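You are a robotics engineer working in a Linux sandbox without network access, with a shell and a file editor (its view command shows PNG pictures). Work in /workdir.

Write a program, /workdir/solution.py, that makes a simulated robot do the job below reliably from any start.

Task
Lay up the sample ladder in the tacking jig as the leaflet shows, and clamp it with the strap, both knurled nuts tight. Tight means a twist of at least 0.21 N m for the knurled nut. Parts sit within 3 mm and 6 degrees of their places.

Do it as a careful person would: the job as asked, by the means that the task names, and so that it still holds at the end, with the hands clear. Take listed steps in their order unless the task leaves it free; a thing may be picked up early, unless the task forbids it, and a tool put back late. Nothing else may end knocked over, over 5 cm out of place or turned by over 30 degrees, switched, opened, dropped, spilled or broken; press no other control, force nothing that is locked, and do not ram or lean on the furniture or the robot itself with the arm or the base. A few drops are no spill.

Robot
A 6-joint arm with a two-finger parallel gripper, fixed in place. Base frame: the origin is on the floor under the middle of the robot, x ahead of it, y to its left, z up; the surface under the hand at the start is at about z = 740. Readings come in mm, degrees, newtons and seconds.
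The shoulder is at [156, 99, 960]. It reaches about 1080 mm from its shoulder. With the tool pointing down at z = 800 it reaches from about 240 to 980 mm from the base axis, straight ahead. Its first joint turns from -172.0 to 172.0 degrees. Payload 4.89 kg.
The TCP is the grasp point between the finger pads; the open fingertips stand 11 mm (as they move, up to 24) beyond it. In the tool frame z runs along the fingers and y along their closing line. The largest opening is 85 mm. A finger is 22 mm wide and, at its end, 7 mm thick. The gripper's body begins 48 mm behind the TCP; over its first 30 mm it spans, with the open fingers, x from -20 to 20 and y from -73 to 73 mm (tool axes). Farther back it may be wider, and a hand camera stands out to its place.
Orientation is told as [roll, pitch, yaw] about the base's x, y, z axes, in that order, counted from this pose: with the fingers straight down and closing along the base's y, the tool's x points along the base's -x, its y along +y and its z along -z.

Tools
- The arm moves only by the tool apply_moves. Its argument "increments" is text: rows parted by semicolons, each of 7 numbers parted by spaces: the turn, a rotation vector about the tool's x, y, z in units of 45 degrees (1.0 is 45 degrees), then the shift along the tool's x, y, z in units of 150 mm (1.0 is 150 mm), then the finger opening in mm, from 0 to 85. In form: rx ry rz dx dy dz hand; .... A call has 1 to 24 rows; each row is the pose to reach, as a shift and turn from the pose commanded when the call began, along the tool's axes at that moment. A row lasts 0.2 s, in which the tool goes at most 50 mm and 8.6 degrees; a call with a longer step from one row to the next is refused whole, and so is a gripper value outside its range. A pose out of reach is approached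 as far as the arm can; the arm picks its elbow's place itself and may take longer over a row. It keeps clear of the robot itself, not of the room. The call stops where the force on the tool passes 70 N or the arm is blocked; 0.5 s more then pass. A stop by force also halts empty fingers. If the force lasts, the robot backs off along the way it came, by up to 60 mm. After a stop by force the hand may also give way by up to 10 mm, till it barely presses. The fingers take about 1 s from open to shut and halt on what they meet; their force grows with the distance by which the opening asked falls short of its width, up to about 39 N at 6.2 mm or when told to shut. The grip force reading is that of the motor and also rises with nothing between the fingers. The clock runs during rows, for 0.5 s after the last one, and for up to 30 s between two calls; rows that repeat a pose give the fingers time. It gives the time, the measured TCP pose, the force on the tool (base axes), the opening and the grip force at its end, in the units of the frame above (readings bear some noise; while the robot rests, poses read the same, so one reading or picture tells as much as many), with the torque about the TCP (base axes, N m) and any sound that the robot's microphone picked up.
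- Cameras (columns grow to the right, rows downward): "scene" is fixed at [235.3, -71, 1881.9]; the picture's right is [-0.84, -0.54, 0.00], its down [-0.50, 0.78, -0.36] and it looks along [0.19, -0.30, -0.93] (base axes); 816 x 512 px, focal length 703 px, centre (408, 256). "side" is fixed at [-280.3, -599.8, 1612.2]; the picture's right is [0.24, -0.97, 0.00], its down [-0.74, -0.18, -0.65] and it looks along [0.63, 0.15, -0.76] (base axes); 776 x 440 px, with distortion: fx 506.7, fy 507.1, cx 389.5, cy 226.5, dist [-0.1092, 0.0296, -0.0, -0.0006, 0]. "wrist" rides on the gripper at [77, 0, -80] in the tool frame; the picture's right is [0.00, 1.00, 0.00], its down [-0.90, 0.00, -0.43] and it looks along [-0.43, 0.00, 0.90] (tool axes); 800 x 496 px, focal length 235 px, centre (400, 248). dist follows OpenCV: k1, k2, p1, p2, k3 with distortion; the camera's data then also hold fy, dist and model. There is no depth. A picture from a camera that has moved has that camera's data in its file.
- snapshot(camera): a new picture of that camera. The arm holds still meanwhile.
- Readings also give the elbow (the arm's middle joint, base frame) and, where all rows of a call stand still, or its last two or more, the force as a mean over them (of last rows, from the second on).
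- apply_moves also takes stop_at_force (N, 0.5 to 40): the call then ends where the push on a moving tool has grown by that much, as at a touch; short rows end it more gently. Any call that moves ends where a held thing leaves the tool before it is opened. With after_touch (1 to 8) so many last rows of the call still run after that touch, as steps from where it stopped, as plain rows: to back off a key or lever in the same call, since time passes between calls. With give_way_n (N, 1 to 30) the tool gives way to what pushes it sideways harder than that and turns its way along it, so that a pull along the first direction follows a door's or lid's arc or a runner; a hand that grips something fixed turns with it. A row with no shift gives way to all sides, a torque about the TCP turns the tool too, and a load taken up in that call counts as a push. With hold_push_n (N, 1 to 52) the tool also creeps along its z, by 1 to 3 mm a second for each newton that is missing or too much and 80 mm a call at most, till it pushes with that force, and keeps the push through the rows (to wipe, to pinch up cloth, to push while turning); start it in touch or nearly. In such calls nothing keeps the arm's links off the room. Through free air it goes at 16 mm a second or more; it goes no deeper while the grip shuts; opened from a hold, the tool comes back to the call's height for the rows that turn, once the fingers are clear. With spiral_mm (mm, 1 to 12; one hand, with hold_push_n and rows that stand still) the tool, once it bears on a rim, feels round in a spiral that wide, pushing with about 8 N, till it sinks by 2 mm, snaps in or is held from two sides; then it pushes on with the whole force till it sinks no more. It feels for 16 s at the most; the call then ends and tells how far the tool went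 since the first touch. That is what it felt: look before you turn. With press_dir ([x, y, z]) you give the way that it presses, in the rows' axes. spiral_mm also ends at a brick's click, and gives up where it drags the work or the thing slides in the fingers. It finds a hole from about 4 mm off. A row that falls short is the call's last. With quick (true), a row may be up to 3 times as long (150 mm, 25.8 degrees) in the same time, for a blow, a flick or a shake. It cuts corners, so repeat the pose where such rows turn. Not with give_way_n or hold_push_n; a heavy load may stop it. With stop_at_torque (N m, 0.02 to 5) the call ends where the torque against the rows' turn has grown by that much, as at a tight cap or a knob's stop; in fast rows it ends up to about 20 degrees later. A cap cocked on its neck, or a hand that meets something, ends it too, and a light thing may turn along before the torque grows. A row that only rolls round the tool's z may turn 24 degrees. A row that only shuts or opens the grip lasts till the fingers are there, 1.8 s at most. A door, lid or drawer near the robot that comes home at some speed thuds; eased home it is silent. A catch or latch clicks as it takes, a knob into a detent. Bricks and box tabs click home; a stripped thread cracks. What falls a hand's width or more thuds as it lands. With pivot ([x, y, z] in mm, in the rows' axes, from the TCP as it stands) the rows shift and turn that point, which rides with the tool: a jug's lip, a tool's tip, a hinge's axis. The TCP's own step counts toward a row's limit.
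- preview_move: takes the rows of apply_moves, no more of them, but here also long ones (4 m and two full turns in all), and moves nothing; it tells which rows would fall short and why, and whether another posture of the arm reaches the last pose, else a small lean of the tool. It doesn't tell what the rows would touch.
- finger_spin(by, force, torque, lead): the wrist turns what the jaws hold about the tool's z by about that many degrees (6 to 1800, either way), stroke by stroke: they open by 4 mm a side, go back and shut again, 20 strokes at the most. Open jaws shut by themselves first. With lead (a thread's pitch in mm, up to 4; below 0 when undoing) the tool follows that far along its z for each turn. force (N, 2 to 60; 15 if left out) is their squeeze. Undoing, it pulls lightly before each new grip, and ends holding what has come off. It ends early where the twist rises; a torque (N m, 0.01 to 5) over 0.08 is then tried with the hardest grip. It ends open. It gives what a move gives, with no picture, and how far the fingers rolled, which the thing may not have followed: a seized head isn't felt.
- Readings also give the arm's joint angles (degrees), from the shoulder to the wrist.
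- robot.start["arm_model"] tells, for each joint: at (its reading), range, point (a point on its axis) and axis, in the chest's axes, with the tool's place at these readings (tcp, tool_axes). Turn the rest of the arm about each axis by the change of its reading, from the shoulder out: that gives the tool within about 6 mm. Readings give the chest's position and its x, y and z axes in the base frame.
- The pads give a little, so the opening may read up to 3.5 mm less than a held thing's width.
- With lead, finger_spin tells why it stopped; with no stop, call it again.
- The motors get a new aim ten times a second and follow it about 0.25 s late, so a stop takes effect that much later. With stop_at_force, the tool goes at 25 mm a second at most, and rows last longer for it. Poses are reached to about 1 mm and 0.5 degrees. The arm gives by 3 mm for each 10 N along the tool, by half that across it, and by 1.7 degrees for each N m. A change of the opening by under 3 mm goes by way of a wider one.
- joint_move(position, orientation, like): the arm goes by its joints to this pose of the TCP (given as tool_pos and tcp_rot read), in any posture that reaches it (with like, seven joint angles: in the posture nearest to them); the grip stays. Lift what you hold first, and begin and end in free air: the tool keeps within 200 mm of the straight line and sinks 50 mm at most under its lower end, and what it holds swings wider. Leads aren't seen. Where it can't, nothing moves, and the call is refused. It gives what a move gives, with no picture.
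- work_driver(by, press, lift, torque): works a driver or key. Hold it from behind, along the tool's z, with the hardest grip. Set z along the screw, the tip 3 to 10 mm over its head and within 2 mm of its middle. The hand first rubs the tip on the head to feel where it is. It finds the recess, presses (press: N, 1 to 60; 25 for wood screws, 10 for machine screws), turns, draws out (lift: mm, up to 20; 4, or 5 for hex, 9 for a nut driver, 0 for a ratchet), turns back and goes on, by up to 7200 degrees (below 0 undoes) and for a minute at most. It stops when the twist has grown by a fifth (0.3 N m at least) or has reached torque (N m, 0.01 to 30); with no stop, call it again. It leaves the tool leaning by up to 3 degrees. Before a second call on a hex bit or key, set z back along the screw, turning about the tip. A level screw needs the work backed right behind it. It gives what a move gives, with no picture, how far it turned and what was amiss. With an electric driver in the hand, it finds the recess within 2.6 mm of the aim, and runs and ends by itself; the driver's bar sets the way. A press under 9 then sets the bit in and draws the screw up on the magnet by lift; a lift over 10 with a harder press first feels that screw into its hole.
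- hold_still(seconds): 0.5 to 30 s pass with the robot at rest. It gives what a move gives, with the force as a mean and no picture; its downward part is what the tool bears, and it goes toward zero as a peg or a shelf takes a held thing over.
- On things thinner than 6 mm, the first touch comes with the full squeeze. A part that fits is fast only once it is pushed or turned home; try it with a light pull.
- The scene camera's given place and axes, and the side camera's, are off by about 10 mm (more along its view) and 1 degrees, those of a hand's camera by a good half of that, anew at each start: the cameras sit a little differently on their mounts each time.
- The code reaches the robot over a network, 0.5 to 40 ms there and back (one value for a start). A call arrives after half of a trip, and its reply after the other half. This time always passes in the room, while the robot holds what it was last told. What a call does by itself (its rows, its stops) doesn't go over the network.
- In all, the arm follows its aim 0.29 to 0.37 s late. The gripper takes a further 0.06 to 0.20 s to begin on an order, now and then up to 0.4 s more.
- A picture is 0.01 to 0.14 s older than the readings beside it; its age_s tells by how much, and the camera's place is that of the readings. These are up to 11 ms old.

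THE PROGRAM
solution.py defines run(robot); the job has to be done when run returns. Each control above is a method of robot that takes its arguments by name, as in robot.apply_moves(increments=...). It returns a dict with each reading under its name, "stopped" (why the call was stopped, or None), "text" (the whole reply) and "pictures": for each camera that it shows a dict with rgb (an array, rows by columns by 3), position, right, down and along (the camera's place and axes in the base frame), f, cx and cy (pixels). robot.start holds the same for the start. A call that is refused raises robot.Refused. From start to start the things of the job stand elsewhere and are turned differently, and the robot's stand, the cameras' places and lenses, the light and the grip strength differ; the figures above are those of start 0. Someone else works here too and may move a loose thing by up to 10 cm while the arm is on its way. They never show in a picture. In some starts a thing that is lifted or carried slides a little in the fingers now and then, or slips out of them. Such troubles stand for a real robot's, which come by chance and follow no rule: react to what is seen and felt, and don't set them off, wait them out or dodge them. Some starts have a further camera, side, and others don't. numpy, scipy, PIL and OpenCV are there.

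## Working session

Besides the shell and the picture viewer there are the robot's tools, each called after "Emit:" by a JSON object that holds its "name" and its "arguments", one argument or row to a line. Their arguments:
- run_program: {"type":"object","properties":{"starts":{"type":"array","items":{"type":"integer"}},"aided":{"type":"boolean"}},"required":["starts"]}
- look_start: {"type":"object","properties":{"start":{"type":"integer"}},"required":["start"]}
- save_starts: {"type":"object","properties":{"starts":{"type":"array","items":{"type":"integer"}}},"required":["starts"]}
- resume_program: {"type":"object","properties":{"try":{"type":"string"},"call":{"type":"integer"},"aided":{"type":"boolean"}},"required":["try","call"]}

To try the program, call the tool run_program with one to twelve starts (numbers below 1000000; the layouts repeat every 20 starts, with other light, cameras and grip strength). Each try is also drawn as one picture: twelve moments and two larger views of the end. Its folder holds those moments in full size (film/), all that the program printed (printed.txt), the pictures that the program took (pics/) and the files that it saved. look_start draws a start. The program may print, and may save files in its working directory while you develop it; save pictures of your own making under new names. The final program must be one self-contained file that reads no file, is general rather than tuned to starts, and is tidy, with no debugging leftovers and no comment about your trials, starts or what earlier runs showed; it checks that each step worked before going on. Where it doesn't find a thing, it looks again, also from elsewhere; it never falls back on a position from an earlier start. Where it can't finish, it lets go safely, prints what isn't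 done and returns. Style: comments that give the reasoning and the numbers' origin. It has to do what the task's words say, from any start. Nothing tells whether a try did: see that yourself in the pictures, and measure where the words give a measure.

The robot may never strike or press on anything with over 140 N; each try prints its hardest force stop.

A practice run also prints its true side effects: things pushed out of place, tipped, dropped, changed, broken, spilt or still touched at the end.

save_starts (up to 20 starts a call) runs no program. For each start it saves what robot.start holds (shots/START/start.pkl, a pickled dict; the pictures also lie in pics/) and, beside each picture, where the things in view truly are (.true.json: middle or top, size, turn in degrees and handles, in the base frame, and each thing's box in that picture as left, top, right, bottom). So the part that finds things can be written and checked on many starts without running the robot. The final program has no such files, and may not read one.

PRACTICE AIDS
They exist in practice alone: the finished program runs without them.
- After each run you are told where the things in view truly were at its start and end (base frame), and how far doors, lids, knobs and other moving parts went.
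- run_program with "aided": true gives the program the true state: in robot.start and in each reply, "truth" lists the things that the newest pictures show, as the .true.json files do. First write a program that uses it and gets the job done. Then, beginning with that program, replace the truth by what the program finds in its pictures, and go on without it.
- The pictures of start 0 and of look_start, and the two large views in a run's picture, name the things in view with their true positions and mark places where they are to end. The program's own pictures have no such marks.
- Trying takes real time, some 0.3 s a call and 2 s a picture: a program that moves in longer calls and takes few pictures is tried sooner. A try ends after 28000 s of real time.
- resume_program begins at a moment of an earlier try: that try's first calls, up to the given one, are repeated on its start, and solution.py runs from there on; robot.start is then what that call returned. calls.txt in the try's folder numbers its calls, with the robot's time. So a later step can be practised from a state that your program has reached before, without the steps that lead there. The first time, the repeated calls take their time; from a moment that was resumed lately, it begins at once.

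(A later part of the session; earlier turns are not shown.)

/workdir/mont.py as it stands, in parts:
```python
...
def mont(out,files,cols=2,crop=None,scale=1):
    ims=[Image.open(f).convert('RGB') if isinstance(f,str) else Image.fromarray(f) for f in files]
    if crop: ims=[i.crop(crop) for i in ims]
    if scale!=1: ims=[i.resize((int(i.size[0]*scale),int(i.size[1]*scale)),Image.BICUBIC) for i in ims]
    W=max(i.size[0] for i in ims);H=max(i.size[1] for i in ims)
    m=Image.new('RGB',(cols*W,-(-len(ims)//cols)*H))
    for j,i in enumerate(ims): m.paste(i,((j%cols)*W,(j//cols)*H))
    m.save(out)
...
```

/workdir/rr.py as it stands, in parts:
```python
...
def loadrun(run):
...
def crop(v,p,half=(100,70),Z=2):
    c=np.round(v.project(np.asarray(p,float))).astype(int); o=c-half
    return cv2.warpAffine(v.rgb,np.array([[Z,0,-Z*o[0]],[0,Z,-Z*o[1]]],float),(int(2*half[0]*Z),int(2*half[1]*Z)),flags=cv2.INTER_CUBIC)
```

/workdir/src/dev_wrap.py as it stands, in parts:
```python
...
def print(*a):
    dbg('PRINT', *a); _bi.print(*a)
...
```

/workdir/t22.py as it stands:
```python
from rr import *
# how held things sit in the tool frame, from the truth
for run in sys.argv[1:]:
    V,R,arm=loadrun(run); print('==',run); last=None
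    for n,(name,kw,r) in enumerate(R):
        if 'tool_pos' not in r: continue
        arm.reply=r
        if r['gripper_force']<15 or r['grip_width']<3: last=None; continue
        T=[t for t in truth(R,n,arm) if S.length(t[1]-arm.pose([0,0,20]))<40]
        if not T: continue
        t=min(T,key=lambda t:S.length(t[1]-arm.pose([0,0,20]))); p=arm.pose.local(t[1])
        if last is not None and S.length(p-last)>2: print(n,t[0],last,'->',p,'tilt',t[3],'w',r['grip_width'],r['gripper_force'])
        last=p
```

Emit:
{"name": "run_program", "arguments": {
  "starts": [0,4,11,14],
  "aided": true
}}

```text
start 0: the program ran to its end; ended at 1851 s after 1064 calls; force stops 0; side effects: none; picture: runs/008_start0/film.png
truly, at the start (base frame, mm): thick curved bar middle [759.0, -153.0, 765.0], turned -45.0 degrees; thin curved bar middle [723.0, -189.0, 764.0], turned -45.0 degrees; long end bar middle [172.0, -549.0, 764.0], turned -135.0 degrees; short cross bar middle [126.0, -508.0, 764.0], turned -135.0 degrees; short cross bar middle [146.0, -532.0, 764.0], turned -135.0 degrees; short cross bar middle [194.0, -571.0, 764.0], turned -135.0 degrees; short cross bar middle [214.0, -595.0, 764.0], turned -135.0 degrees; short cross bar middle [256.0, -641.0, 764.0], turned -135.0 degrees; short cross bar middle [282.0, -659.0, 764.0], turned -135.0 degrees; long end bar middle [236.0, -617.0, 764.0], turned -135.0 degrees; stop pin middle [263.0, -815.0, 763.0], turned -82.0 degrees; stop pin middle [576.0, -566.0, 763.0], turned -11.0 degrees; stop pin middle [513.0, -567.0, 763.0], turned 21.0 degrees; stop pin middle [119.0, -669.0, 763.0], turned 140.0 degrees; hold-down strap middle [798.0, -114.0, 763.0], turned -45.0 degrees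; clamp washer middle [370.0, -650.0, 759.0], turned -135.0 degrees
truly, at the end (base frame, mm): thick curved bar middle [524.0, -411.0, 771.0], turned 45.0 degrees; thin curved bar middle [454.0, -340.0, 772.0], turned -135.0 degrees; long end bar middle [379.0, -481.0, 782.0], turned -54.0 degrees; short cross bar middle [413.0, -454.0, 782.0], turned -51.0 degrees; short cross bar middle [447.0, -425.0, 782.0], turned 131.0 degrees; short cross bar middle [479.0, -396.0, 782.0], turned -46.0 degrees; short cross bar middle [539.0, -333.0, 782.0], turned 139.0 degrees; short cross bar middle [510.0, -366.0, 782.0], turned 136.0 degrees; short cross bar middle [566.0, -300.0, 782.0], turned 141.0 degrees; long end bar middle [593.0, -265.0, 782.0], turned -36.0 degrees; stop pin middle [377.0, -543.0, 776.0], turned -82.0 degrees; stop pin middle [574.0, -207.0, 776.0], turned -11.0 degrees; stop pin middle [656.0, -264.0, 776.0], turned 24.0 degrees; stop pin middle [320.0, -460.0, 776.0], turned 141.0 degrees; hold-down strap middle [485.0, -370.0, 790.0], turned -135.0 degrees; clamp washer middle [623.0, -233.0, 797.0], turned -136.0 degrees
Setback with a thick curved bar: stopped in row 18: the held thing left the tool; the commanded pose is now the measured one
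Setback with a knurled nut: the knurled nut is not where it was
Setback with a knurled nut: the knurled nut did not go into its place
Setback with a knurled nut: the knurled nut did not go into its place
Setback with a knurled nut: the knurled nut did not go into its place
Setback with a knurled nut: the knurled nut did not go into its place
Setback with a knurled nut: the knurled nut did not go into its place
Setback with a knurled nut: the knurled nut did not go into its place
Setback with a knurled nut: the knurled nut did not go into its place
Setback with a knurled nut: the knurled nut did not go into its place
Setback with a knurled nut: the knurled nut did not go into its place
Setback with a knurled nut: the knurled nut did not go into its place

start 4: the program crashed; ended at 1411 s after 731 calls; force stops 0; side effects: none; picture: runs/008_start4/film.png
truly, at the start (base frame, mm): thick curved bar middle [794.0, -189.0, 765.0], turned -45.0 degrees; thin curved bar middle [758.0, -224.0, 764.0], turned -45.0 degrees; long end bar middle [207.0, -585.0, 764.0], turned -135.0 degrees; short cross bar middle [161.0, -543.0, 764.0], turned -135.0 degrees; short cross bar middle [181.0, -567.0, 764.0], turned -135.0 degrees; short cross bar middle [229.0, -607.0, 764.0], turned -135.0 degrees; short cross bar middle [249.0, -631.0, 764.0], turned -135.0 degrees; short cross bar middle [291.0, -677.0, 764.0], turned -135.0 degrees; short cross bar middle [317.0, -694.0, 764.0], turned -135.0 degrees; long end bar middle [271.0, -653.0, 764.0], turned -135.0 degrees; stop pin middle [578.0, -604.0, 763.0], turned -9.0 degrees; stop pin middle [635.0, -498.0, 763.0], turned -94.0 degrees; stop pin middle [350.0, -756.0, 771.0], turned -15.0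 degrees; stop pin middle [401.0, -781.0, 771.0], turned -130.0 degrees; hold-down strap middle [834.0, -149.0, 763.0], turned -45.0 degrees; clamp washer middle [405.0, -685.0, 759.0], turned -135.0 degrees
truly, at the end (base frame, mm): thick curved bar middle [559.0, -446.0, 771.0], turned -135.0 degrees; thin curved bar middle [489.0, -375.0, 772.0], turned -135.0 degrees; long end bar middle [413.0, -516.0, 782.0], turned 126.0 degrees; short cross bar middle [448.0, -490.0, 782.0], turned 129.0 degrees; short cross bar middle [483.0, -461.0, 782.0], turned 131.0 degrees; short cross bar middle [513.0, -431.0, 782.0], turned -46.0 degrees; short cross bar middle [574.0, -368.0, 782.0], turned -41.0 degrees; short cross bar middle [545.0, -401.0, 782.0], turned 136.0 degrees; short cross bar middle [602.0, -335.0, 782.0], turned -39.0 degrees; long end bar middle [629.0, -301.0, 782.0], turned -36.0 degrees; stop pin middle [692.0, -299.0, 776.0], turned -10.0 degrees; stop pin middle [609.0, -242.0, 776.0], turned -99.0 degrees; stop pin middle [355.0, -495.0, 776.0], turned -14.0 degrees; stop pin middle [413.0, -578.0, 776.0], turned -128.0 degrees; hold-down strap middle [519.0, -406.0, 797.0], turned 45.0 degrees; clamp washer middle [657.0, -268.0, 796.0], turned -140.0 degrees
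Setback with a thick curved bar: stopped in row 7: the held thing left the tool; the commanded pose is now the measured one
Setback with a knurled nut: stopped in row 9: the held thing left the tool; the commanded pose is now the measured one
Setback with a knurled nut: the knurled nut did not go into its place
Setback with a knurled nut: stopped in row 11: the held thing left the tool; the commanded pose is now the measured one
Traceback (most recent call last):
  File "solution.py", line 1662, in run
    try: _run(_REC)
         ~~~~^^^^^^
  File "solution.py", line 1629, in run
    job.clamp()
    ~~~~~~~~~^^
  File "solution.py", line 1611, in clamp
    nut.pose, agreement = fit(Part(NUT, seat.at_height(nut.pose.p[2])), [self.picture()], self.scene(nut),
                                                       ^^^^^^^^
AttributeError: 'NoneType' object has no attribute 'pose'

start 11: the program crashed; ended at 1337 s after 897 calls; force stops 0; side effects: none; picture: runs/008_start11/film.png
truly, at the start (base frame, mm): thick curved bar middle [900.0, -83.0, 765.0], turned -45.0 degrees; thin curved bar middle [864.0, -118.0, 764.0], turned -45.0 degrees; long end bar middle [314.0, -479.0, 764.0], turned -136.0 degrees; short cross bar middle [267.0, -437.0, 764.0], turned -135.0 degrees; short cross bar middle [287.0, -461.0, 764.0], turned -135.0 degrees; short cross bar middle [335.0, -500.0, 764.0], turned -135.0 degrees; short cross bar middle [340.0, -541.0, 764.0], turned -135.0 degrees; short cross bar middle [396.0, -570.0, 764.0], turned -135.0 degrees; short cross bar middle [423.0, -588.0, 764.0], turned -135.0 degrees; long end bar middle [377.0, -546.0, 764.0], turned -135.0 degrees; stop pin middle [513.0, -812.0, 763.0], turned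 57.0 degrees; stop pin middle [596.0, -538.0, 763.0], turned -49.0 degrees; stop pin middle [634.0, -737.0, 763.0], turned 39.0 degrees; stop pin middle [651.0, -535.0, 763.0], turned -122.0 degrees; hold-down strap middle [940.0, -43.0, 763.0], turned -45.0 degrees; clamp washer middle [511.0, -579.0, 759.0], turned -135.0 degrees
truly, at the end (base frame, mm): thick curved bar middle [666.0, -339.0, 771.0], turned -135.0 degrees; thin curved bar middle [595.0, -270.0, 772.0], turned -135.0 degrees; long end bar middle [521.0, -410.0, 782.0], turned 126.0 degrees; short cross bar middle [555.0, -383.0, 782.0], turned 129.0 degrees; short cross bar middle [588.0, -355.0, 782.0], turned 131.0 degrees; short cross bar middle [681.0, -262.0, 782.0], turned 139.0 degrees; short cross bar middle [620.0, -326.0, 782.0], turned -46.0 degrees; short cross bar middle [651.0, -294.0, 782.0], turned 136.0 degrees; short cross bar middle [709.0, -229.0, 782.0], turned 141.0 degrees; long end bar middle [736.0, -194.0, 782.0], turned -36.0 degrees; stop pin middle [518.0, -472.0, 776.0], turned 57.0 degrees; stop pin middle [797.0, -193.0, 776.0], turned -50.0 degrees; stop pin middle [462.0, -389.0, 776.0], turned 31.0 degrees; stop pin middle [715.0, -136.0, 776.0], turned -122.0 degrees; hold-down strap middle [626.0, -300.0, 791.0], turned 45.0 degrees; clamp washer middle [763.0, -162.0, 798.0], turned -135.0 degrees
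Setback with a knurled nut: the knurled nut did not go into its place
Setback with a knurled nut: the knurled nut did not go into its place
Setback with a knurled nut: the knurled nut did not go into its place
Setback with a knurled nut: the knurled nut did not go into its place
Setback with a knurled nut: the knurled nut did not go into its place
Setback with a knurled nut: the knurled nut did not go into its place
Setback with a knurled nut: the knurled nut did not go into its place
Setback with a knurled nut: the knurled nut did not go into its place
Setback with a knurled nut: the knurled nut did not go into its place
Setback with a knurled nut: the knurled nut did not go into its place
Traceback (most recent call last):
  File "solution.py", line 1662, in run
    try: _run(_REC)
         ~~~~^^^^^^
  File "solution.py", line 1628, in run
    job.lay_up()
    ~~~~~~~~~~^^
  File "solution.py", line 1599, in lay_up
    raise GiveUp(f"no {empty[0][0].name} could be brought to its place")
<run_path>.GiveUp: no knurled nut could be brought to its place

start 14: the program ran to its end; ended at 2009 s after 1147 calls; force stops 0; side effects: none; picture: runs/008_start14/film.png
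truly, at the start (base frame, mm): thick curved bar middle [865.0, -118.0, 765.0], turned -45.0 degrees; thin curved bar middle [829.0, -154.0, 764.0], turned -45.0 degrees; long end bar middle [278.0, -514.0, 764.0], turned -135.0 degrees; short cross bar middle [232.0, -472.0, 764.0], turned -135.0 degrees; short cross bar middle [239.0, -508.0, 764.0], turned -135.0 degrees; short cross bar middle [300.0, -536.0, 764.0], turned -135.0 degrees; short cross bar middle [320.0, -560.0, 764.0], turned -135.0 degrees; short cross bar middle [362.0, -606.0, 764.0], turned -135.0 degrees; short cross bar middle [388.0, -624.0, 764.0], turned -135.0 degrees; long end bar middle [342.0, -582.0, 764.0], turned -135.0 degrees; stop pin middle [348.0, -342.0, 763.0], turned -3.0 degrees; stop pin middle [561.0, -854.0, 763.0], turned 140.0 degrees; stop pin middle [575.0, -701.0, 763.0], turned 136.0 degrees; stop pin middle [152.0, -613.0, 763.0], turned 24.0 degrees; hold-down strap middle [904.0, -78.0, 763.0], turned -45.0 degrees; clamp washer middle [476.0, -614.0, 759.0], turned -135.0 degrees
truly, at the end (base frame, mm): thick curved bar middle [630.0, -376.0, 771.0], turned -135.0 degrees; thin curved bar middle [560.0, -305.0, 772.0], turned -135.0 degrees; long end bar middle [484.0, -444.0, 782.0], turned -54.0 degrees; short cross bar middle [553.0, -390.0, 782.0], turned 131.0 degrees; short cross bar middle [520.0, -419.0, 782.0], turned 129.0 degrees; short cross bar middle [585.0, -362.0, 782.0], turned 134.0 degrees; short cross bar middle [645.0, -296.0, 782.0], turned 139.0 degrees; short cross bar middle [616.0, -331.0, 782.0], turned 136.0 degrees; short cross bar middle [673.0, -264.0, 782.0], turned 141.0 degrees; long end bar middle [699.0, -229.0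, 782.0], turned -36.0 degrees; stop pin middle [680.0, -171.0, 776.0], turned -3.0 degrees; stop pin middle [483.0, -507.0, 776.0], turned -142.0 degrees; stop pin middle [762.0, -228.0, 776.0], turned 137.0 degrees; stop pin middle [427.0, -425.0, 776.0], turned 25.0 degrees; hold-down strap middle [591.0, -337.0, 790.0], turned 45.0 degrees; clamp washer middle [728.0, -197.0, 797.0], turned -135.0 degrees
Setback with a knurled nut: the knurled nut did not go into its place
Setback with a knurled nut: the knurled nut did not go into its place
Setback with a knurled nut: the knurled nut did not go into its place
Setback with a knurled nut: the knurled nut did not go into its place
Setback with a knurled nut: the knurled nut did not go into its place
Setback with a knurled nut: the knurled nut did not go into its place
Setback with a knurled nut: the knurled nut did not go into its place
Setback with a knurled nut: the knurled nut did not go into its place
Setback with a knurled nut: the knurled nut did not go into its place
Setback with a knurled nut: the knurled nut did not go into its place
Setback with a knurled nut: the knurled nut did not go into its place
Setback with a knurled nut: the knurled nut did not go into its place
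Setback with a knurled nut: the knurled nut did not go into its place
```

```bash
cd /workdir; tail -1 runs/008_start0/log.txt; grep -v cand runs/008_start0/log.txt | sed -n '/place 14/,$p' | grep -v " plan \| over " | cut -c1-150 | head -75; echo ....; grep -E "spun|nut -?195|spiral" runs/008_start0/log.txt | cut -c1-170
```

```text
1064 real 983.26 cpu 60.25
433 ==== place 14 strap attempt 1 t 647.1
441 confirm strap [-403.8   39.9   23. ] [-404.    39.8   23. ] [0. 0. 0.] 0.96
443 last look [ 0.1  0.  -0. ] 1.0
446 gripped 23.6 [0.7 1.  1.5] [0.1 0.3 0. ]
452 lowered [-0.7 -0.5 -0.3] [0.3, 0.9, -2.7] [-0.02, 0.02, -0.02] 23.6
463 confirm strap [ 0.  0. 51.] [-0.6 -0.4 50.3] [-0. -0. -0.] 1.0
463 ==== place 15 washer attempt 1 t 688.1
467 confirm washer [277.8 116.2  18.3] [278.  116.5  18.2] [0. 0. 0.] 0.94
469 last look [-0.1  0.8 -0. ] 0.93
473 gripped 22.9 [-0.3 -0.3  0.8] [-0.1  0.1  0.1]
478   in hand 0 [-0.  -0.   0.2] [-0.  0.  0.] 0.72
478   in hand 4 [-0.  -0.   0.3] [ 0. -0.  0.] 0.78
478   in hand 8 [-0.   0.   0.4] [ 0. -0. -0.] 0.78
478   in hand 12 [-0. -0. 12.] [0. 0. 0.] 0.0
478   in hand 16 [-0. -0. 16.] [0. 0. 0.] None
480 lowered [-0.2 -0.3  4.8] [0.2, 0.1, 0.4] [-0.01, -0.01, -0.02] 22.9
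487 confirm washer [-195.    0.   58.] [-195.4   -0.2   57.1] [0. 0. 0.] 0.96
487 ==== place 16 washer attempt 1 t 724.0
491 confirm washer [325.8 116.3  18.2] [326.  116.5  18.1] [0. 0. 0.] 0.95
493 last look [ 0.  1. -0.] 0.74
497 gripped 22.6 [-0.1 -0.6 -1.6] [-0.  -0.2 -0. ]
501   in hand 0 [-0. -0.  0.] [ 0. -0.  0.] 0.61
501   in hand 4 [-0. -0.  0.] [ 0. -0. -0.] 0.59
501   in hand 8 [-0. -0.  7.] [ 0. -0.  0.] 0.18
501   in hand 12 [ 0.  0. 12.] [0. 0. 0.] None
501   in hand 16 [ 0.  0. 16.] [0. 0. 0.] None
503 lowered [ 0.3 -0.3  2.3] [1.0, 0.7, 1.2] [0.04, -0.01, 0.0] 22.6
510 confirm washer [195.   0.  58.] [194.9  -0.5  57.4] [0. 0. 0.] 0.99
510 ==== place 17 knurled nut attempt 1 t 753.7
514 confirm knurled nut [166.4 190.1  10. ] [165.6 189.6  12.1] [ 0.   0.  -0.2] 0.5
514 PRINT Setback with a knurled nut: the knurled nut is not where it was
525 found knurled nut [array([ 98.7, 170.9,  10. ])] missing 0
525 ==== place 17 knurled nut attempt 2 t 767.2
529 confirm knurled nut [ 98.7 170.9  10. ] [ 98.8 171.   10. ] [0.  0.  0.2] 1.0
531 last look [0.2 0.3 0. ] 1.0
534 gripped 29.0 [ 0.7 -0.5  0.7] [ 0.   0.  -0.3]
539   in hand 0 [ 0.  -0.   0.1] [-0. -0. -0.] 1.0
539   in hand 4 [-0.  -0.   0.2] [-0. -0.  0.] 1.0
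539   in hand 8 [-0.  -0.   0.2] [ 0. -0.  0.] 1.0
539   in hand 12 [-0.  0. 12.] [0. 0. 0.] 0.0
539   in hand 16 [-0.  0. 16.] [0. 0. 0.] 0.0
541 lowered [0.2 0.1 7.2] [0.1, -0.2, -0.3] [0.03, -0.04, -0.02] 29.0
542 spiral [0.1 0.1 6.5] stopped in row 3: it sank and bears again, or is held from two sides; the commanded pose is now the measured one
544   in hand 0 [ 0.   0.  -0.5] [ 0. -0.  0.] 0.97
544   in hand 4 [ 0.   0.  -0.5] [ 0. -0.  0.] 0.97
544   in hand 8 [-0.   0.  -0.4] [ 0. -0.  0.] 0.97
544   in hand 12 [ 0.   0.1 12. ] [0. 0. 0.] 0.0
544   in hand 16 [ 0.   0.1 16. ] [0. 0. 0.] 0.0
547 lowered [0.1 0.3 6.4] [0.0, -0.5, 0.8] [-0.07, 0.07, 0.0] 29.0
548 spiral [0.1 0.3 6.3] stopped in row 3: it sank and bears again, or is held from two sides; the commanded pose is now the measured one
549 PRINT Setback with a knurled nut: the knurled nut did not go into its place
554 lowered [ 0.1  0.6 -0.9] [0.1, -0.7, -0.2] [-0.01, -0.05, 0.03] 28.6
568 ==== place 17 knurled nut attempt 3 t 829.6
572 confirm knurled nut [306.7 244.2  10. ] [306.7 244.2  10. ] [ 0.   0.  -0.1] 1.0
574 last look [0.  0.1 0. ] 1.0
578 gripped 29.7 [-0.3  0.1  0.6] [-0.2 -0.1 -0.1]
584   in hand 0 [ 0.   0.  -0.1] [-0. -0.  0.] 1.0
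584   in hand 4 [-0.   0.  -0.1] [ 0. -0.  0.] 1.0
584   in hand 8 [-0.  0. -0.] [ 0. -0. -0.] 1.0
584   in hand 12 [ 0. -0. 12.] [0. 0. 0.] 0.0
584   in hand 16 [ 0. -0. 16.] [0. 0. 0.] 0.0
586 lowered [ 0.1 -0.1  7. ] [0.4, 0.2, -1.4] [-0.05, 0.01, 0.01] 29.7
587 spiral [-0.4  0.3  6. ] stopped in row 3: it sank and bears again, or is held from two sides; the commanded pose is now the measured one
588 spun 720.0 None [-195.1   -0.5   88.3]
595 confirm knurled nut [-195.     0.    73.2] [-195.1    0.    75.1] [0. 0. 0.] 0.92
595 ==== place 18 knurled nut attempt 1 t 926.8
599 confirm knurled nut [-275.9    0.6    9.2] [-276.     0.6   10. ] [-0.5 -0.2  0.6] 1.0
601 last look [0.1 0.3 0. ] 1.0
605 gripped 28.7 [ 0.   0.8 -0.9] [ 0.1 -0.  -0. ]
611   in hand 0 [ 0.   0.  -0.2] [ 0. -0. -0.] 1.0
611   in hand 4 [-0.   0.  -0.2] [ 0. -0.  0.] 1.0
611   in hand 8 [-0.   0.  -0.2] [-0. -0.  0.] 1.0
611   in hand 12 [ 0.  0. 12.] [0. 0. 0.] 0.0
611   in hand 16 [ 0.   0.1 16. ] [0. 0. 0.] 0.0
613 lowered [0.1 1.2 6.8] [-0.3, -0.2, 0.2] [0.0, -0.02, 0.0] 28.7
....
95 spiral [ 0.5 -0.6 -0.5] stopped in row 3: it sank and bears again, or is held from two sides; the commanded pose is now the measured one
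120 spiral [-0.1 -0.6 -0.8] stopped in row 3: it sank and bears again, or is held from two sides; the commanded pose is now the measured one
542 spiral [0.1 0.1 6.5] stopped in row 3: it sank and bears again, or is held from two sides; the commanded pose is now the measured one
548 spiral [0.1 0.3 6.3] stopped in row 3: it sank and bears again, or is held from two sides; the commanded pose is now the measured one
587 spiral [-0.4  0.3  6. ] stopped in row 3: it sank and bears again, or is held from two sides; the commanded pose is now the measured one
588 spun 720.0 None [-195.1   -0.5   88.3]
614 spiral [0.2 1.2 6.7] stopped in row 3: it sank and bears again, or is held from two sides; the commanded pose is now the measured one
619 spiral [ 0.4 -0.2  7.2] stopped in row 3: it sank and bears again, or is held from two sides; the commanded pose is now the measured one
655 spiral [0.  0.3 7.1] stopped in row 3: it sank and bears again, or is held from two sides; the commanded pose is now the measured one
660 spiral [0.2 0.1 7.1] stopped in row 3: it sank and bears again, or is held from two sides; the commanded pose is now the measured one
696 spiral [ 0.1 -0.   6.6] stopped in row 3: it sank and bears again, or is held from two sides; the commanded pose is now the measured one
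701 spiral [ 0.2 -0.3  6.4] stopped in row 3: it sank and bears again, or is held from two sides; the commanded pose is now the measured one
738 spiral [ 0.3 -0.1  7.2] stopped in row 3: it sank and bears again, or is held from two sides; the commanded pose is now the measured one
743 spiral [0.1 0.5 7. ] stopped in row 3: it sank and bears again, or is held from two sides; the commanded pose is now the measured one
779 spiral [0.3 0.1 7. ] stopped in row 3: it sank and bears again, or is held from two sides; the commanded pose is now the measured one
784 spiral [ 0.3 -0.1  7.2] stopped in row 3: it sank and bears again, or is held from two sides; the commanded pose is now the measured one
820 spiral [0.1 0.2 6.8] stopped in row 3: it sank and bears again, or is held from two sides; the commanded pose is now the measured one
826 spiral [0.3 0.1 6.2] stopped in row 3: it sank and bears again, or is held from two sides; the commanded pose is now the measured one
863 spiral [0.1 0.7 6.4] stopped in row 3: it sank and bears again, or is held from two sides; the commanded pose is now the measured one
869 spiral [0.2 0.2 6.4] stopped in row 3: it sank and bears again, or is held from two sides; the commanded pose is now the measured one
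905 spiral [-0.   0.   6.8] stopped in row 3: it sank and bears again, or is held from two sides; the commanded pose is now the measured one
910 spiral [0.1 0.2 7.2] stopped in row 3: it sank and bears again, or is held from two sides; the commanded pose is now the measured one
946 spiral [0.2 0.2 7.1] stopped in row 3: it sank and bears again, or is held from two sides; the commanded pose is now the measured one
951 spiral [-0.1 -0.1  6.8] stopped in row 3: it sank and bears again, or is held from two sides; the commanded pose is now the measured one
987 spiral [ 0.2 -0.2  6.6] stopped in row 3: it sank and bears again, or is held from two sides; the commanded pose is now the measured one
992 spiral [ 0.3 -0.1  6.1] stopped in row 3: it sank and bears again, or is held from two sides; the commanded pose is now the measured one
993 spun 720.0 None [195.    0.8  88.7]
1006 nut 195.0 5.19 1.0 1080.0 None [194.9   0.   91.2] 44.6
1013 nut -195.0 5.13 1.0 1040.0 None [-195.2    0.3   91.6] 44.6
1020 nut 195.0 1.41 1.0 150.0 None [196.2   0.2  90. ] 44.6
1027 nut -195.0 1.75 0.98 216.0 None [-194.7    0.2   89.5] 45.0
1034 nut 195.0 1.02 1.0 150.0 None [195.6  -0.3  88.7] 44.2
1041 nut -195.0 0.96 0.98 150.0 None [-194.5   -0.    88.7] 44.2
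1048 nut 195.0 0.44 1.0 80.0 the twist at the wrist rose to the torque asked for [195.1   0.   88.9] 44.2
1054 nut -195.0 0.34 1.0 98.0 the twist at the wrist rose to the torque asked for [-194.3    0.1   88.7] 44.2
1060 nut 195.0 0.63 0.98 16.0 the twist at the wrist rose to the torque asked for [195.   -0.2  89.4] 45.4
```

```bash
cd /workdir && grep -v cand runs/008_start4/log.txt | sed -n '/place 17/,$p' | grep -v " plan \| over \|^  " | cut -c1-130 | head -75; python3 t22.py 008_start0 008_start4 008_start11 008_start14
```

```text
509 ==== place 17 knurled nut attempt 1 t 734.3
513 confirm knurled nut [ 186.4 -159.3   10. ] [ 186.1 -159.2   10. ] [ 0.   0.  -0.1] 1.0
515 last look [-0.1 -0.   0. ] 1.0
519 gripped 29.7 [-0.8  1.9 -0.3] [-0.1 -0.2 -0.2]
525   in hand 0 [ 0.  -0.1 -0.1] [-0. -0. -0.] 0.97
525   in hand 4 [-0.  -0.1 -0.1] [ 0. -0.  0.] 0.97
525   in hand 8 [-0.  -0.1 -0. ] [ 0. -0.  0.] 0.97
525   in hand 12 [ 0.1  0.1 12. ] [0. 0. 0.] 0.0
525   in hand 16 [ 0.1  0.1 16. ] [0. 0. 0.] 0.0
527 lowered [-0.2 -0.9  7.2] [0.5, 0.7, -0.7] [0.03, 0.03, -0.02] 29.7
528 spiral [-0.3 -0.7  6. ] None
529 spun 720.0 None [-195.5    0.3   90.7]
536 confirm knurled nut [-195.     0.    74.7] [-195.     0.4   75. ] [0. 0. 0.] 0.98
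536 ==== place 18 knurled nut attempt 1 t 840.2
540 confirm knurled nut [474.9 222.3  10. ] [474.5 222.2  10. ] [ 0.   0.  -0.1] 1.0
542 last look [0.3 0.  0. ] 0.98
545 gripped 29.8 [-0.9 -0.2 -0.5] [-0.1 -0.1 -0.1]
547 PRINT Setback with a knurled nut: stopped in row 9: the held thing left the tool; the commanded pose is now the measured one
559 found knurled nut [array([473. , 181.8,  10. ])] missing 0
559 ==== place 18 knurled nut attempt 2 t 868.9
563 confirm knurled nut [473.  181.8  10. ] [473.  181.5  10. ] [ 0.   0.  -0.4] 1.0
565 last look [0.1 0.1 0. ] 1.0
569 gripped 29.6 [ 0.1 -0.6  0. ] [ 0.2 -0.1 -0.1]
574   in hand 0 [ 0.  -0.  -0.5] [ 0. -0.  0.] 1.0
574   in hand 4 [ 0.  -0.  -0.4] [ 0. -0. -0.] 0.97
574   in hand 8 [-0.  -0.  -0.4] [ 0. -0. -0.] 0.97
574   in hand 12 [ 0.   0.  11.2] [ 0. -0.  0.] 0.05
574   in hand 16 [ 0.   0.  11.4] [-0. -0. -0.] 0.05
576 lowered [0.2 0.5 7.3] [1.1, 0.1, 0.6] [-0.02, 0.04, -0.04] 29.0
577 spiral [0.1 0.5 7.1] stopped in row 3: it sank and bears again, or is held from two sides; the commanded pose is now the measu
579   in hand 0 [ 0.  -0.1  0.1] [ 0. -0. -0.] 1.0
579   in hand 4 [ 0.  -0.1  0.1] [-0. -0.  0.] 1.0
579   in hand 8 [ 0.  -0.1  0.2] [-0. -0. -0.] 1.0
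579   in hand 12 [ 0.1 -0.  11.7] [-0. -0. -0.] 0.03
579   in hand 16 [ 0.1 -0.  12.3] [ 0. -0. -0.] 0.03
582 lowered [0.2 0.3 7. ] [-0.1, 0.1, 0.5] [-0.03, -0.05, 0.01] 29.0
583 spiral [0.2 0.2 6.9] stopped in row 3: it sank and bears again, or is held from two sides; the commanded pose is now the measu
584 PRINT Setback with a knurled nut: the knurled nut did not go into its place
589 lowered [-0.4 -0.3 -0.1] [0.3, 0.7, 0.2] [-0.03, 0.0, -0.02] 29.0
603 ==== place 18 knurled nut attempt 3 t 933.5
607 confirm knurled nut [191.6 155.7  10. ] [191.5 155.1  10. ] [-0.4  0.3  0.9] 1.0
609 last look [-0.1  0.2  0. ] 1.0
612 gripped 30.1 [-0.  -0.3  1.1] [ 0.3 -0.1 -0.3]
614 PRINT Setback with a knurled nut: stopped in row 11: the held thing left the tool; the commanded pose is now the measured one
626 found knurled nut [array([255.1,  88.5,  13.8])] missing 0
626 ==== place 18 knurled nut attempt 4 t 957.8
630 confirm knurled nut [255.1  88.5  13.8] [254.4  88.2  13.8] [0.  0.  0.1] 0.74
632 last look [ 0.8 -0.3 -0. ] 0.72
635 gripped 31.0 [ 0.   0.6 -1. ] [ 0.2 -0.1  0.3]
639   in hand 0 [ 0.  -0.1  0.2] [ 0. -0. -0.] 0.74
639   in hand 4 [-0.  -0.1  0.4] [-0. -0. -0.] 0.74
639   in hand 8 [-0.   0.   0.7] [-0. -0.  0.] 0.65
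639   in hand 12 [-0.1  0.   0.9] [ 0. -0.  0.] 0.72
639   in hand 16 [ 0.   0.1 16.4] [0. 0. 0.] 0.02
641 lowered [ 0.9 -0.2  9. ] [-0.3, 0.1, 0.1] [0.02, -0.01, -0.02] 31.0
642 spiral [-0.9 -0.2 -0.4] stopped in row 3: it sank and bears again, or is held from two sides; the commanded pose is now the me
643 spun 720.0 None [195.3   0.6  88. ]
650 confirm knurled nut [195.    0.   71.3] [194.5   0.4  66. ] [0. 0. 0.] 0.83
655 nut 195.0 -3.28 0.98 150.0 None [194.5  -0.4  84.9] 44.7
662 nut -195.0 5.39 1.0 1040.0 None [-195.6   -0.1   92.2] 44.7
669 nut 195.0 -4.09 1.0 150.0 None [195.5  -0.1  83.7] 44.7
676 nut -195.0 2.04 1.0 301.0 None [-195.4    0.2   90.3] 44.6
682 nut 195.0 -2.7 1.0 150.0 None [194.7  -0.2  85.3] 44.9
689 nut -195.0 0.78 1.0 150.0 None [-195.4   -0.2   89.5] 44.2
695 nut 195.0 -2.14 0.98 150.0 None [194.5   0.2  87.4] 45.0
702 nut -195.0 0.26 0.98 150.0 None [-195.3    0.2   89.1] 44.2
708 nut 195.0 0.27 1.0 150.0 None [195.3  -0.1  89.1] 44.6
715 nut -195.0 -0.32 1.0 150.0 None [-194.7    0.5   87.9] 44.6
722 nut 195.0 6.84 0.97 1080.0 None [195.2  -0.1  94.1] 44.8
729 nut -195.0 -0.96 0.98 98.0 the twist at the wrist rose to the torque asked for [-195.4    0.1   88. ] 44.2
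731 Traceback (most recent call last):
AttributeError: 'NoneType' object has no attribute 'pose'

731 real 808.02 cpu 53.51
== 008_start0
339 short cross bar [0.1 0.3 8.9] -> [ 0.2  0.4 20.1] tilt 0 w 7.5 15.4
541 clamp washer [-0.9 -0.1 51.4] -> [-1.1  0.7 34.2] tilt 0 w 29.0 38.8
543 clamp washer [-1.1  0.8 33.5] -> [-0.8  0.8 49.2] tilt 0 w 29.0 38.7
547 clamp washer [-1.9  0.1 48.9] -> [-0.8  0.6 33.4] tilt 0 w 29.0 39.1
549 clamp washer [-0.7  0.5 33.3] -> [ 0.1 -0.4 48.9] tilt 0 w 28.6 39.2
550 clamp washer [ 0.1 -0.4 48.9] -> [-0.1  0.5 59.4] tilt 0 w 28.6 38.9
586 clamp washer [-0.3  0.6 53.2] -> [-0.2  0.6 34.1] tilt 0 w 29.7 38.9
== 008_start4
65 stop pin [ 0.4 -0.1 15.3] -> [ 1.3 -0.5 33.6] tilt 0 w 15.7 42.5
527 clamp washer [ 2.  -0.6 53.5] -> [ 0.7 -0.2 35.2] tilt 0 w 29.7 43.4
== 008_start11
309 short cross bar [-0.   0.4  9.1] -> [ 0.8  0.4 22.7] tilt 2 w 7.6 45.1
494 clamp washer [ 0.5 -0.2 52.8] -> [ 0.8  0.  39.3] tilt 0 w 28.8 45.1
496 clamp washer [ 0.9 -0.  39.2] -> [ 0.9  0.1 55.7] tilt 0 w 28.8 44.8
499 clamp washer [ 0.5  0.2 55.4] -> [ 0.7  0.  39.4] tilt 0 w 28.8 44.6
501 clamp washer [ 0.8  0.  39.4] -> [ 0.6  0.1 56.1] tilt 0 w 28.8 45.0
537 clamp washer [ 0.  -0.7 53.1] -> [ 0.6 -0.2 38.9] tilt 0 w 28.8 44.8
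539 clamp washer [ 0.7 -0.2 38.8] -> [ 0.8 -0.2 54.5] tilt 0 w 28.8 44.7
542 clamp washer [ 0.4  0.2 55.2] -> [ 0.5  0.2 39. ] tilt 0 w 28.8 45.1
544 clamp washer [ 0.5  0.1 39. ] -> [ 0.5 -0.1 55.2] tilt 0 w 28.8 44.6
579 clamp washer [ 1.4 -0.1 53.1] -> [ 1.  -0.2 35.7] tilt 0 w 28.7 44.9
581 clamp washer [ 1.1 -0.1 35.6] -> [ 1.4 -0.1 51.3] tilt 0 w 28.7 44.5
585 clamp washer [ 0.8 -0.2 51.5] -> [ 1.  -0.1 37. ] tilt 0 w 28.7 44.8
587 clamp washer [ 1.1 -0.1 36.9] -> [ 1.1 -0.  53. ] tilt 0 w 28.7 44.7
621 clamp washer [ 0.9 -0.7 52.7] -> [ 0.7  0.1 34.5] tilt 0 w 28.5 45.0
623 clamp washer [ 0.8  0.  34.5] -> [ 0.4  0.1 50.5] tilt 0 w 28.5 45.1
626 clamp washer [ 0.5  0.  50.6] -> [ 0.7  0.  34.5] tilt 0 w 28.5 44.8
628 clamp washer [ 0.8  0.  34.5] -> [ 0.5 -0.  50.4] tilt 0 w 28.5 44.3
663 clamp washer [ 1.2 -1.  53.4] -> [ 0.7  0.  35.5] tilt 0 w 29.1 44.6
665 clamp washer [ 0.9 -0.  35.4] -> [ 1.1 -0.1 52. ] tilt 0 w 29.1 44.3
668 clamp washer [ 0.9  0.1 51.7] -> [ 0.8 -0.2 35.7] tilt 0 w 29.1 45.1
670 clamp washer [ 0.9 -0.2 35.6] -> [ 0.9  0.  51.6] tilt 0 w 29.1 44.6
705 clamp washer [ 1.  -0.8 52.9] -> [ 1.5 -0.  35. ] tilt 0 w 28.8 45.0
707 clamp washer [ 1.5 -0.  34.9] -> [ 1.6 -0.3 49.9] tilt 0 w 28.8 44.6
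710 clamp washer [ 1.8 -0.3 49.9] -> [ 1.4 -0.  35.4] tilt 0 w 28.8 44.5
712 clamp washer [ 1.5  0.  35.3] -> [ 1.3 -0.2 51.1] tilt 0 w 28.8 44.5
746 clamp washer [ 1.6  0.  53.2] -> [ 0.9  0.  34.9] tilt 0 w 29.1 44.7
748 clamp washer [ 1.   0.  34.7] -> [ 1.4  0.9 50.8] tilt 0 w 29.1 44.6
751 clamp washer [ 0.8  0.3 50.6] -> [ 1.1  0.1 35.1] tilt 0 w 29.1 45.0
753 clamp washer [ 1.3  0.1 34.5] -> [-0.1  0.6 46.9] tilt 0 w 29.1 44.5
754 clamp washer [-0.1  0.6 46.9] -> [-0.7  1.  57.7] tilt 0 w 29.1 45.0
788 clamp washer [ 1.6 -0.9 52.7] -> [ 1.5 -0.  34.8] tilt 0 w 28.7 44.8
790 clamp washer [ 1.5 -0.1 34.7] -> [ 1.3 -0.1 50.7] tilt 0 w 28.7 45.3
793 clamp washer [ 1.1 -0.1 50.5] -> [ 1.5 -0.  34.9] tilt 0 w 28.7 44.2
795 clamp washer [ 1.6 -0.1 34.8] -> [ 0.9  0.  50.7] tilt 0 w 28.7 44.3
830 clamp washer [ 1.4  0.4 52.3] -> [ 1.5  0.  34.9] tilt 0 w 29.4 45.3
832 clamp washer [ 1.5 -0.  34.7] -> [ 1.4 -0.1 51.2] tilt 0 w 29.4 44.5
835 clamp washer [ 1.1 -0.  51. ] -> [ 1.4 -0.  34.9] tilt 0 w 29.4 44.5
837 clamp washer [ 1.6 -0.  34.8] -> [ 1.1 -0.1 51.1] tilt 0 w 29.4 44.7
871 clamp washer [ 0.9 -0.2 52.5] -> [ 1.3  0.  35. ] tilt 0 w 28.5 45.1
873 clamp washer [ 1.3 -0.  34.8] -> [ 1.4 -0.5 51. ] tilt 0 w 28.5 45.2
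876 clamp washer [ 1.2 -0.3 50.9] -> [ 1.1 -0.  35. ] tilt 0 w 28.5 44.7
878 clamp washer [ 1.2 -0.  34.9] -> [ 1.   0.1 51.3] tilt 0 w 28.5 44.4
== 008_start14
497 clamp washer [ 2.9  0.4 52.8] -> [ 2.3  0.4 35.3] tilt 0 w 29.1 42.9
499 clamp washer [ 2.4  0.3 35.2] -> [ 3.6  0.1 51.2] tilt 0 w 29.1 42.8
501 clamp washer [ 3.6  0.1 51.2] -> [ 1.3  0.6 51.3] tilt 0 w 29.1 42.6
502 clamp washer [ 1.3  0.6 51.3] -> [ 1.7  0.4 35.4] tilt 0 w 29.1 42.7
504 clamp washer [ 1.8  0.3 35.3] -> [ 2.   0.2 51.1] tilt 0 w 29.1 42.7
539 clamp washer [ 1.9  0.1 52.9] -> [ 1.4  0.4 35.6] tilt 0 w 29.2 43.1
541 clamp washer [ 1.6  0.3 35.4] -> [ 1.1  0.3 52.1] tilt 0 w 29.2 43.0
544 clamp washer [ 1.3  0.2 51.7] -> [ 1.4  0.2 35.5] tilt 0 w 29.2 42.0
546 clamp washer [ 1.5  0.2 35.3] -> [ 1.3 -0.9 50.7] tilt 0 w 29.2 42.6
582 clamp washer [ 0.4 -0.2 51.5] -> [ 0.9  0.4 34.2] tilt 0 w 28.8 42.9
584 clamp washer [ 0.9  0.4 34.1] -> [ 1.1  0.3 50.3] tilt 0 w 28.8 42.0
588 clamp washer [ 0.5  0.5 49.7] -> [ 0.8  0.4 33.9] tilt 0 w 28.8 43.0
590 clamp washer [ 0.9  0.4 33.7] -> [ 1.3  0.  49.8] tilt 0 w 28.8 42.3
591 clamp washer [ 1.3  0.  49.8] -> [ 0.9 -0.2 59.5] tilt 0 w 28.8 42.7
624 clamp washer [ 0.5  0.7 53. ] -> [-0.2  0.3 34.9] tilt 0 w 29.1 42.9
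626 clamp washer [ 0.1  0.2 34.9] -> [ 0.5  1.2 50.4] tilt 0 w 28.9 42.8
629 clamp washer [ 0.2  0.3 51.2] -> [ 0.3  0.2 34.9] tilt 0 w 28.9 43.2
631 clamp washer [ 0.4  0.2 34.8] -> [ 0.5  0.2 51.5] tilt 0 w 28.9 43.1
666 clamp washer [ 1.5  0.4 52.6] -> [ 1.3  0.3 34.9] tilt 0 w 28.9 42.3
668 clamp washer [ 1.5  0.3 34.8] -> [ 1.8  0.1 50.9] tilt 0 w 28.9 42.3
671 clamp washer [ 0.   0.4 51. ] -> [ 0.8  0.5 35.2] tilt 0 w 28.9 43.1
673 clamp washer [ 0.8  0.4 34.7] -> [ 0.9  0.2 51. ] tilt 0 w 28.9 42.7
708 clamp washer [ 0.6  0.2 53.4] -> [ 0.5  0.4 35.1] tilt 0 w 28.8 42.9
710 clamp washer [ 0.6  0.4 35. ] -> [ 1.   1.2 51.7] tilt 0 w 28.8 43.1
713 clamp washer [ 0.7  0.3 51.4] -> [ 0.5  0.3 35.1] tilt 0 w 28.8 43.8
```

View /workdir/runs/008_start0/film.png

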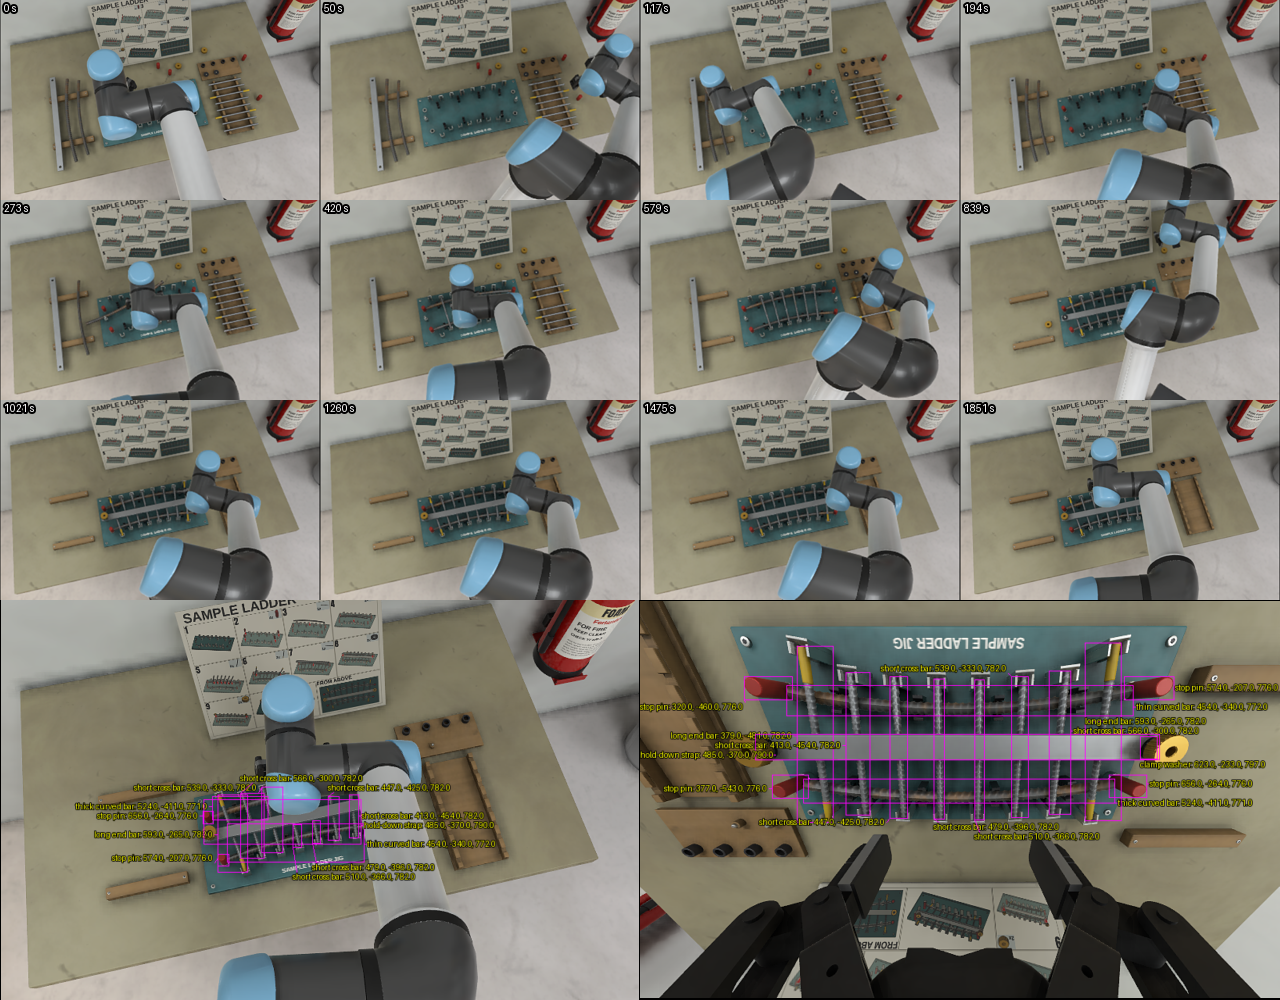

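```bash
cd /workdir && sed -i 's/if not T: continue/if not T or r["grip_width"]>26: continue/' t22.py && cat > t20.py <<'EOF'
from rr import *
V,R,arm=loadrun('008_start4')
ims=[crop(V[n],[254.4,88.2,13.8],(48,40),4) for n in (628,630,632)]+[crop(V[639],V[639].tool([0,0,14]),(48,40),4)]
ims+=[crop(V[n],[191.5,155.1,10],(48,40),4) for n in (605,607,609)]+[crop(V[574],V[574].tool([0,0,14]),(48,40),4)]
mont('/tmp/a.png',ims,4)
print(R[577][2]['text'][-700:]); print(R[529][2]['text'])
EOF
python3 t20.py
```

```text
time_s: 897.4
tool_pos: [382.1, -544.7, 832.7]
tcp_rot: [0.2, -0.4, -90.4]
ft_force: [0.3, 0.2, 0.2]
mean force: [-1.19, 0.8, 6.89]
moment: [-0.02, 0.02, 0.0]
grip_width: 29.0
gripper_force: 42.7
joint angles: [-71.7, 30.6, 0.0, 99.4, 130.4, 89.9, 18.8]
elbow: [135.2, -201.4, 1325.9]
joints allow a turn about the tool's z of: [150.0, -190.0]
the tool went since the first touch: [-0.2, 0.1, -0.2]
chest position: [-0.0, -0.1, 960.2]
chest axes: [[1.0, 0.0, 0.0], [0.0, 1.0, 0.0], [0.0, 0.0, 1.0]]
stopped in row 3: it sank and bears again, or is held from two sides; the commanded pose is now the measured one
time_s: 833.1
tool_pos: [658.0, -268.3, 830.6]
tcp_rot: [-0.7, -0.9, -44.2]
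ft_force: [0.0, 1.0, -0.3]
mean force: [0.03, 0.07, -0.16]
moment: [0.02, 0.0, 0.01]
grip_width: 44.7
gripper_force: 0.2
joint angles: [-35.6, 33.2, 0.0, 95.4, 129.4, 90.9, 8.5]
elbow: [252.7, -127.9, 1314.0]
chest position: [-0.0, -0.1, 960.2]
chest axes: [[1.0, 0.0, 0.0], [0.0, 1.0, 0.0], [0.0, 0.0, 1.0]]
fingers rolled: 720.0
strokes: 6
```

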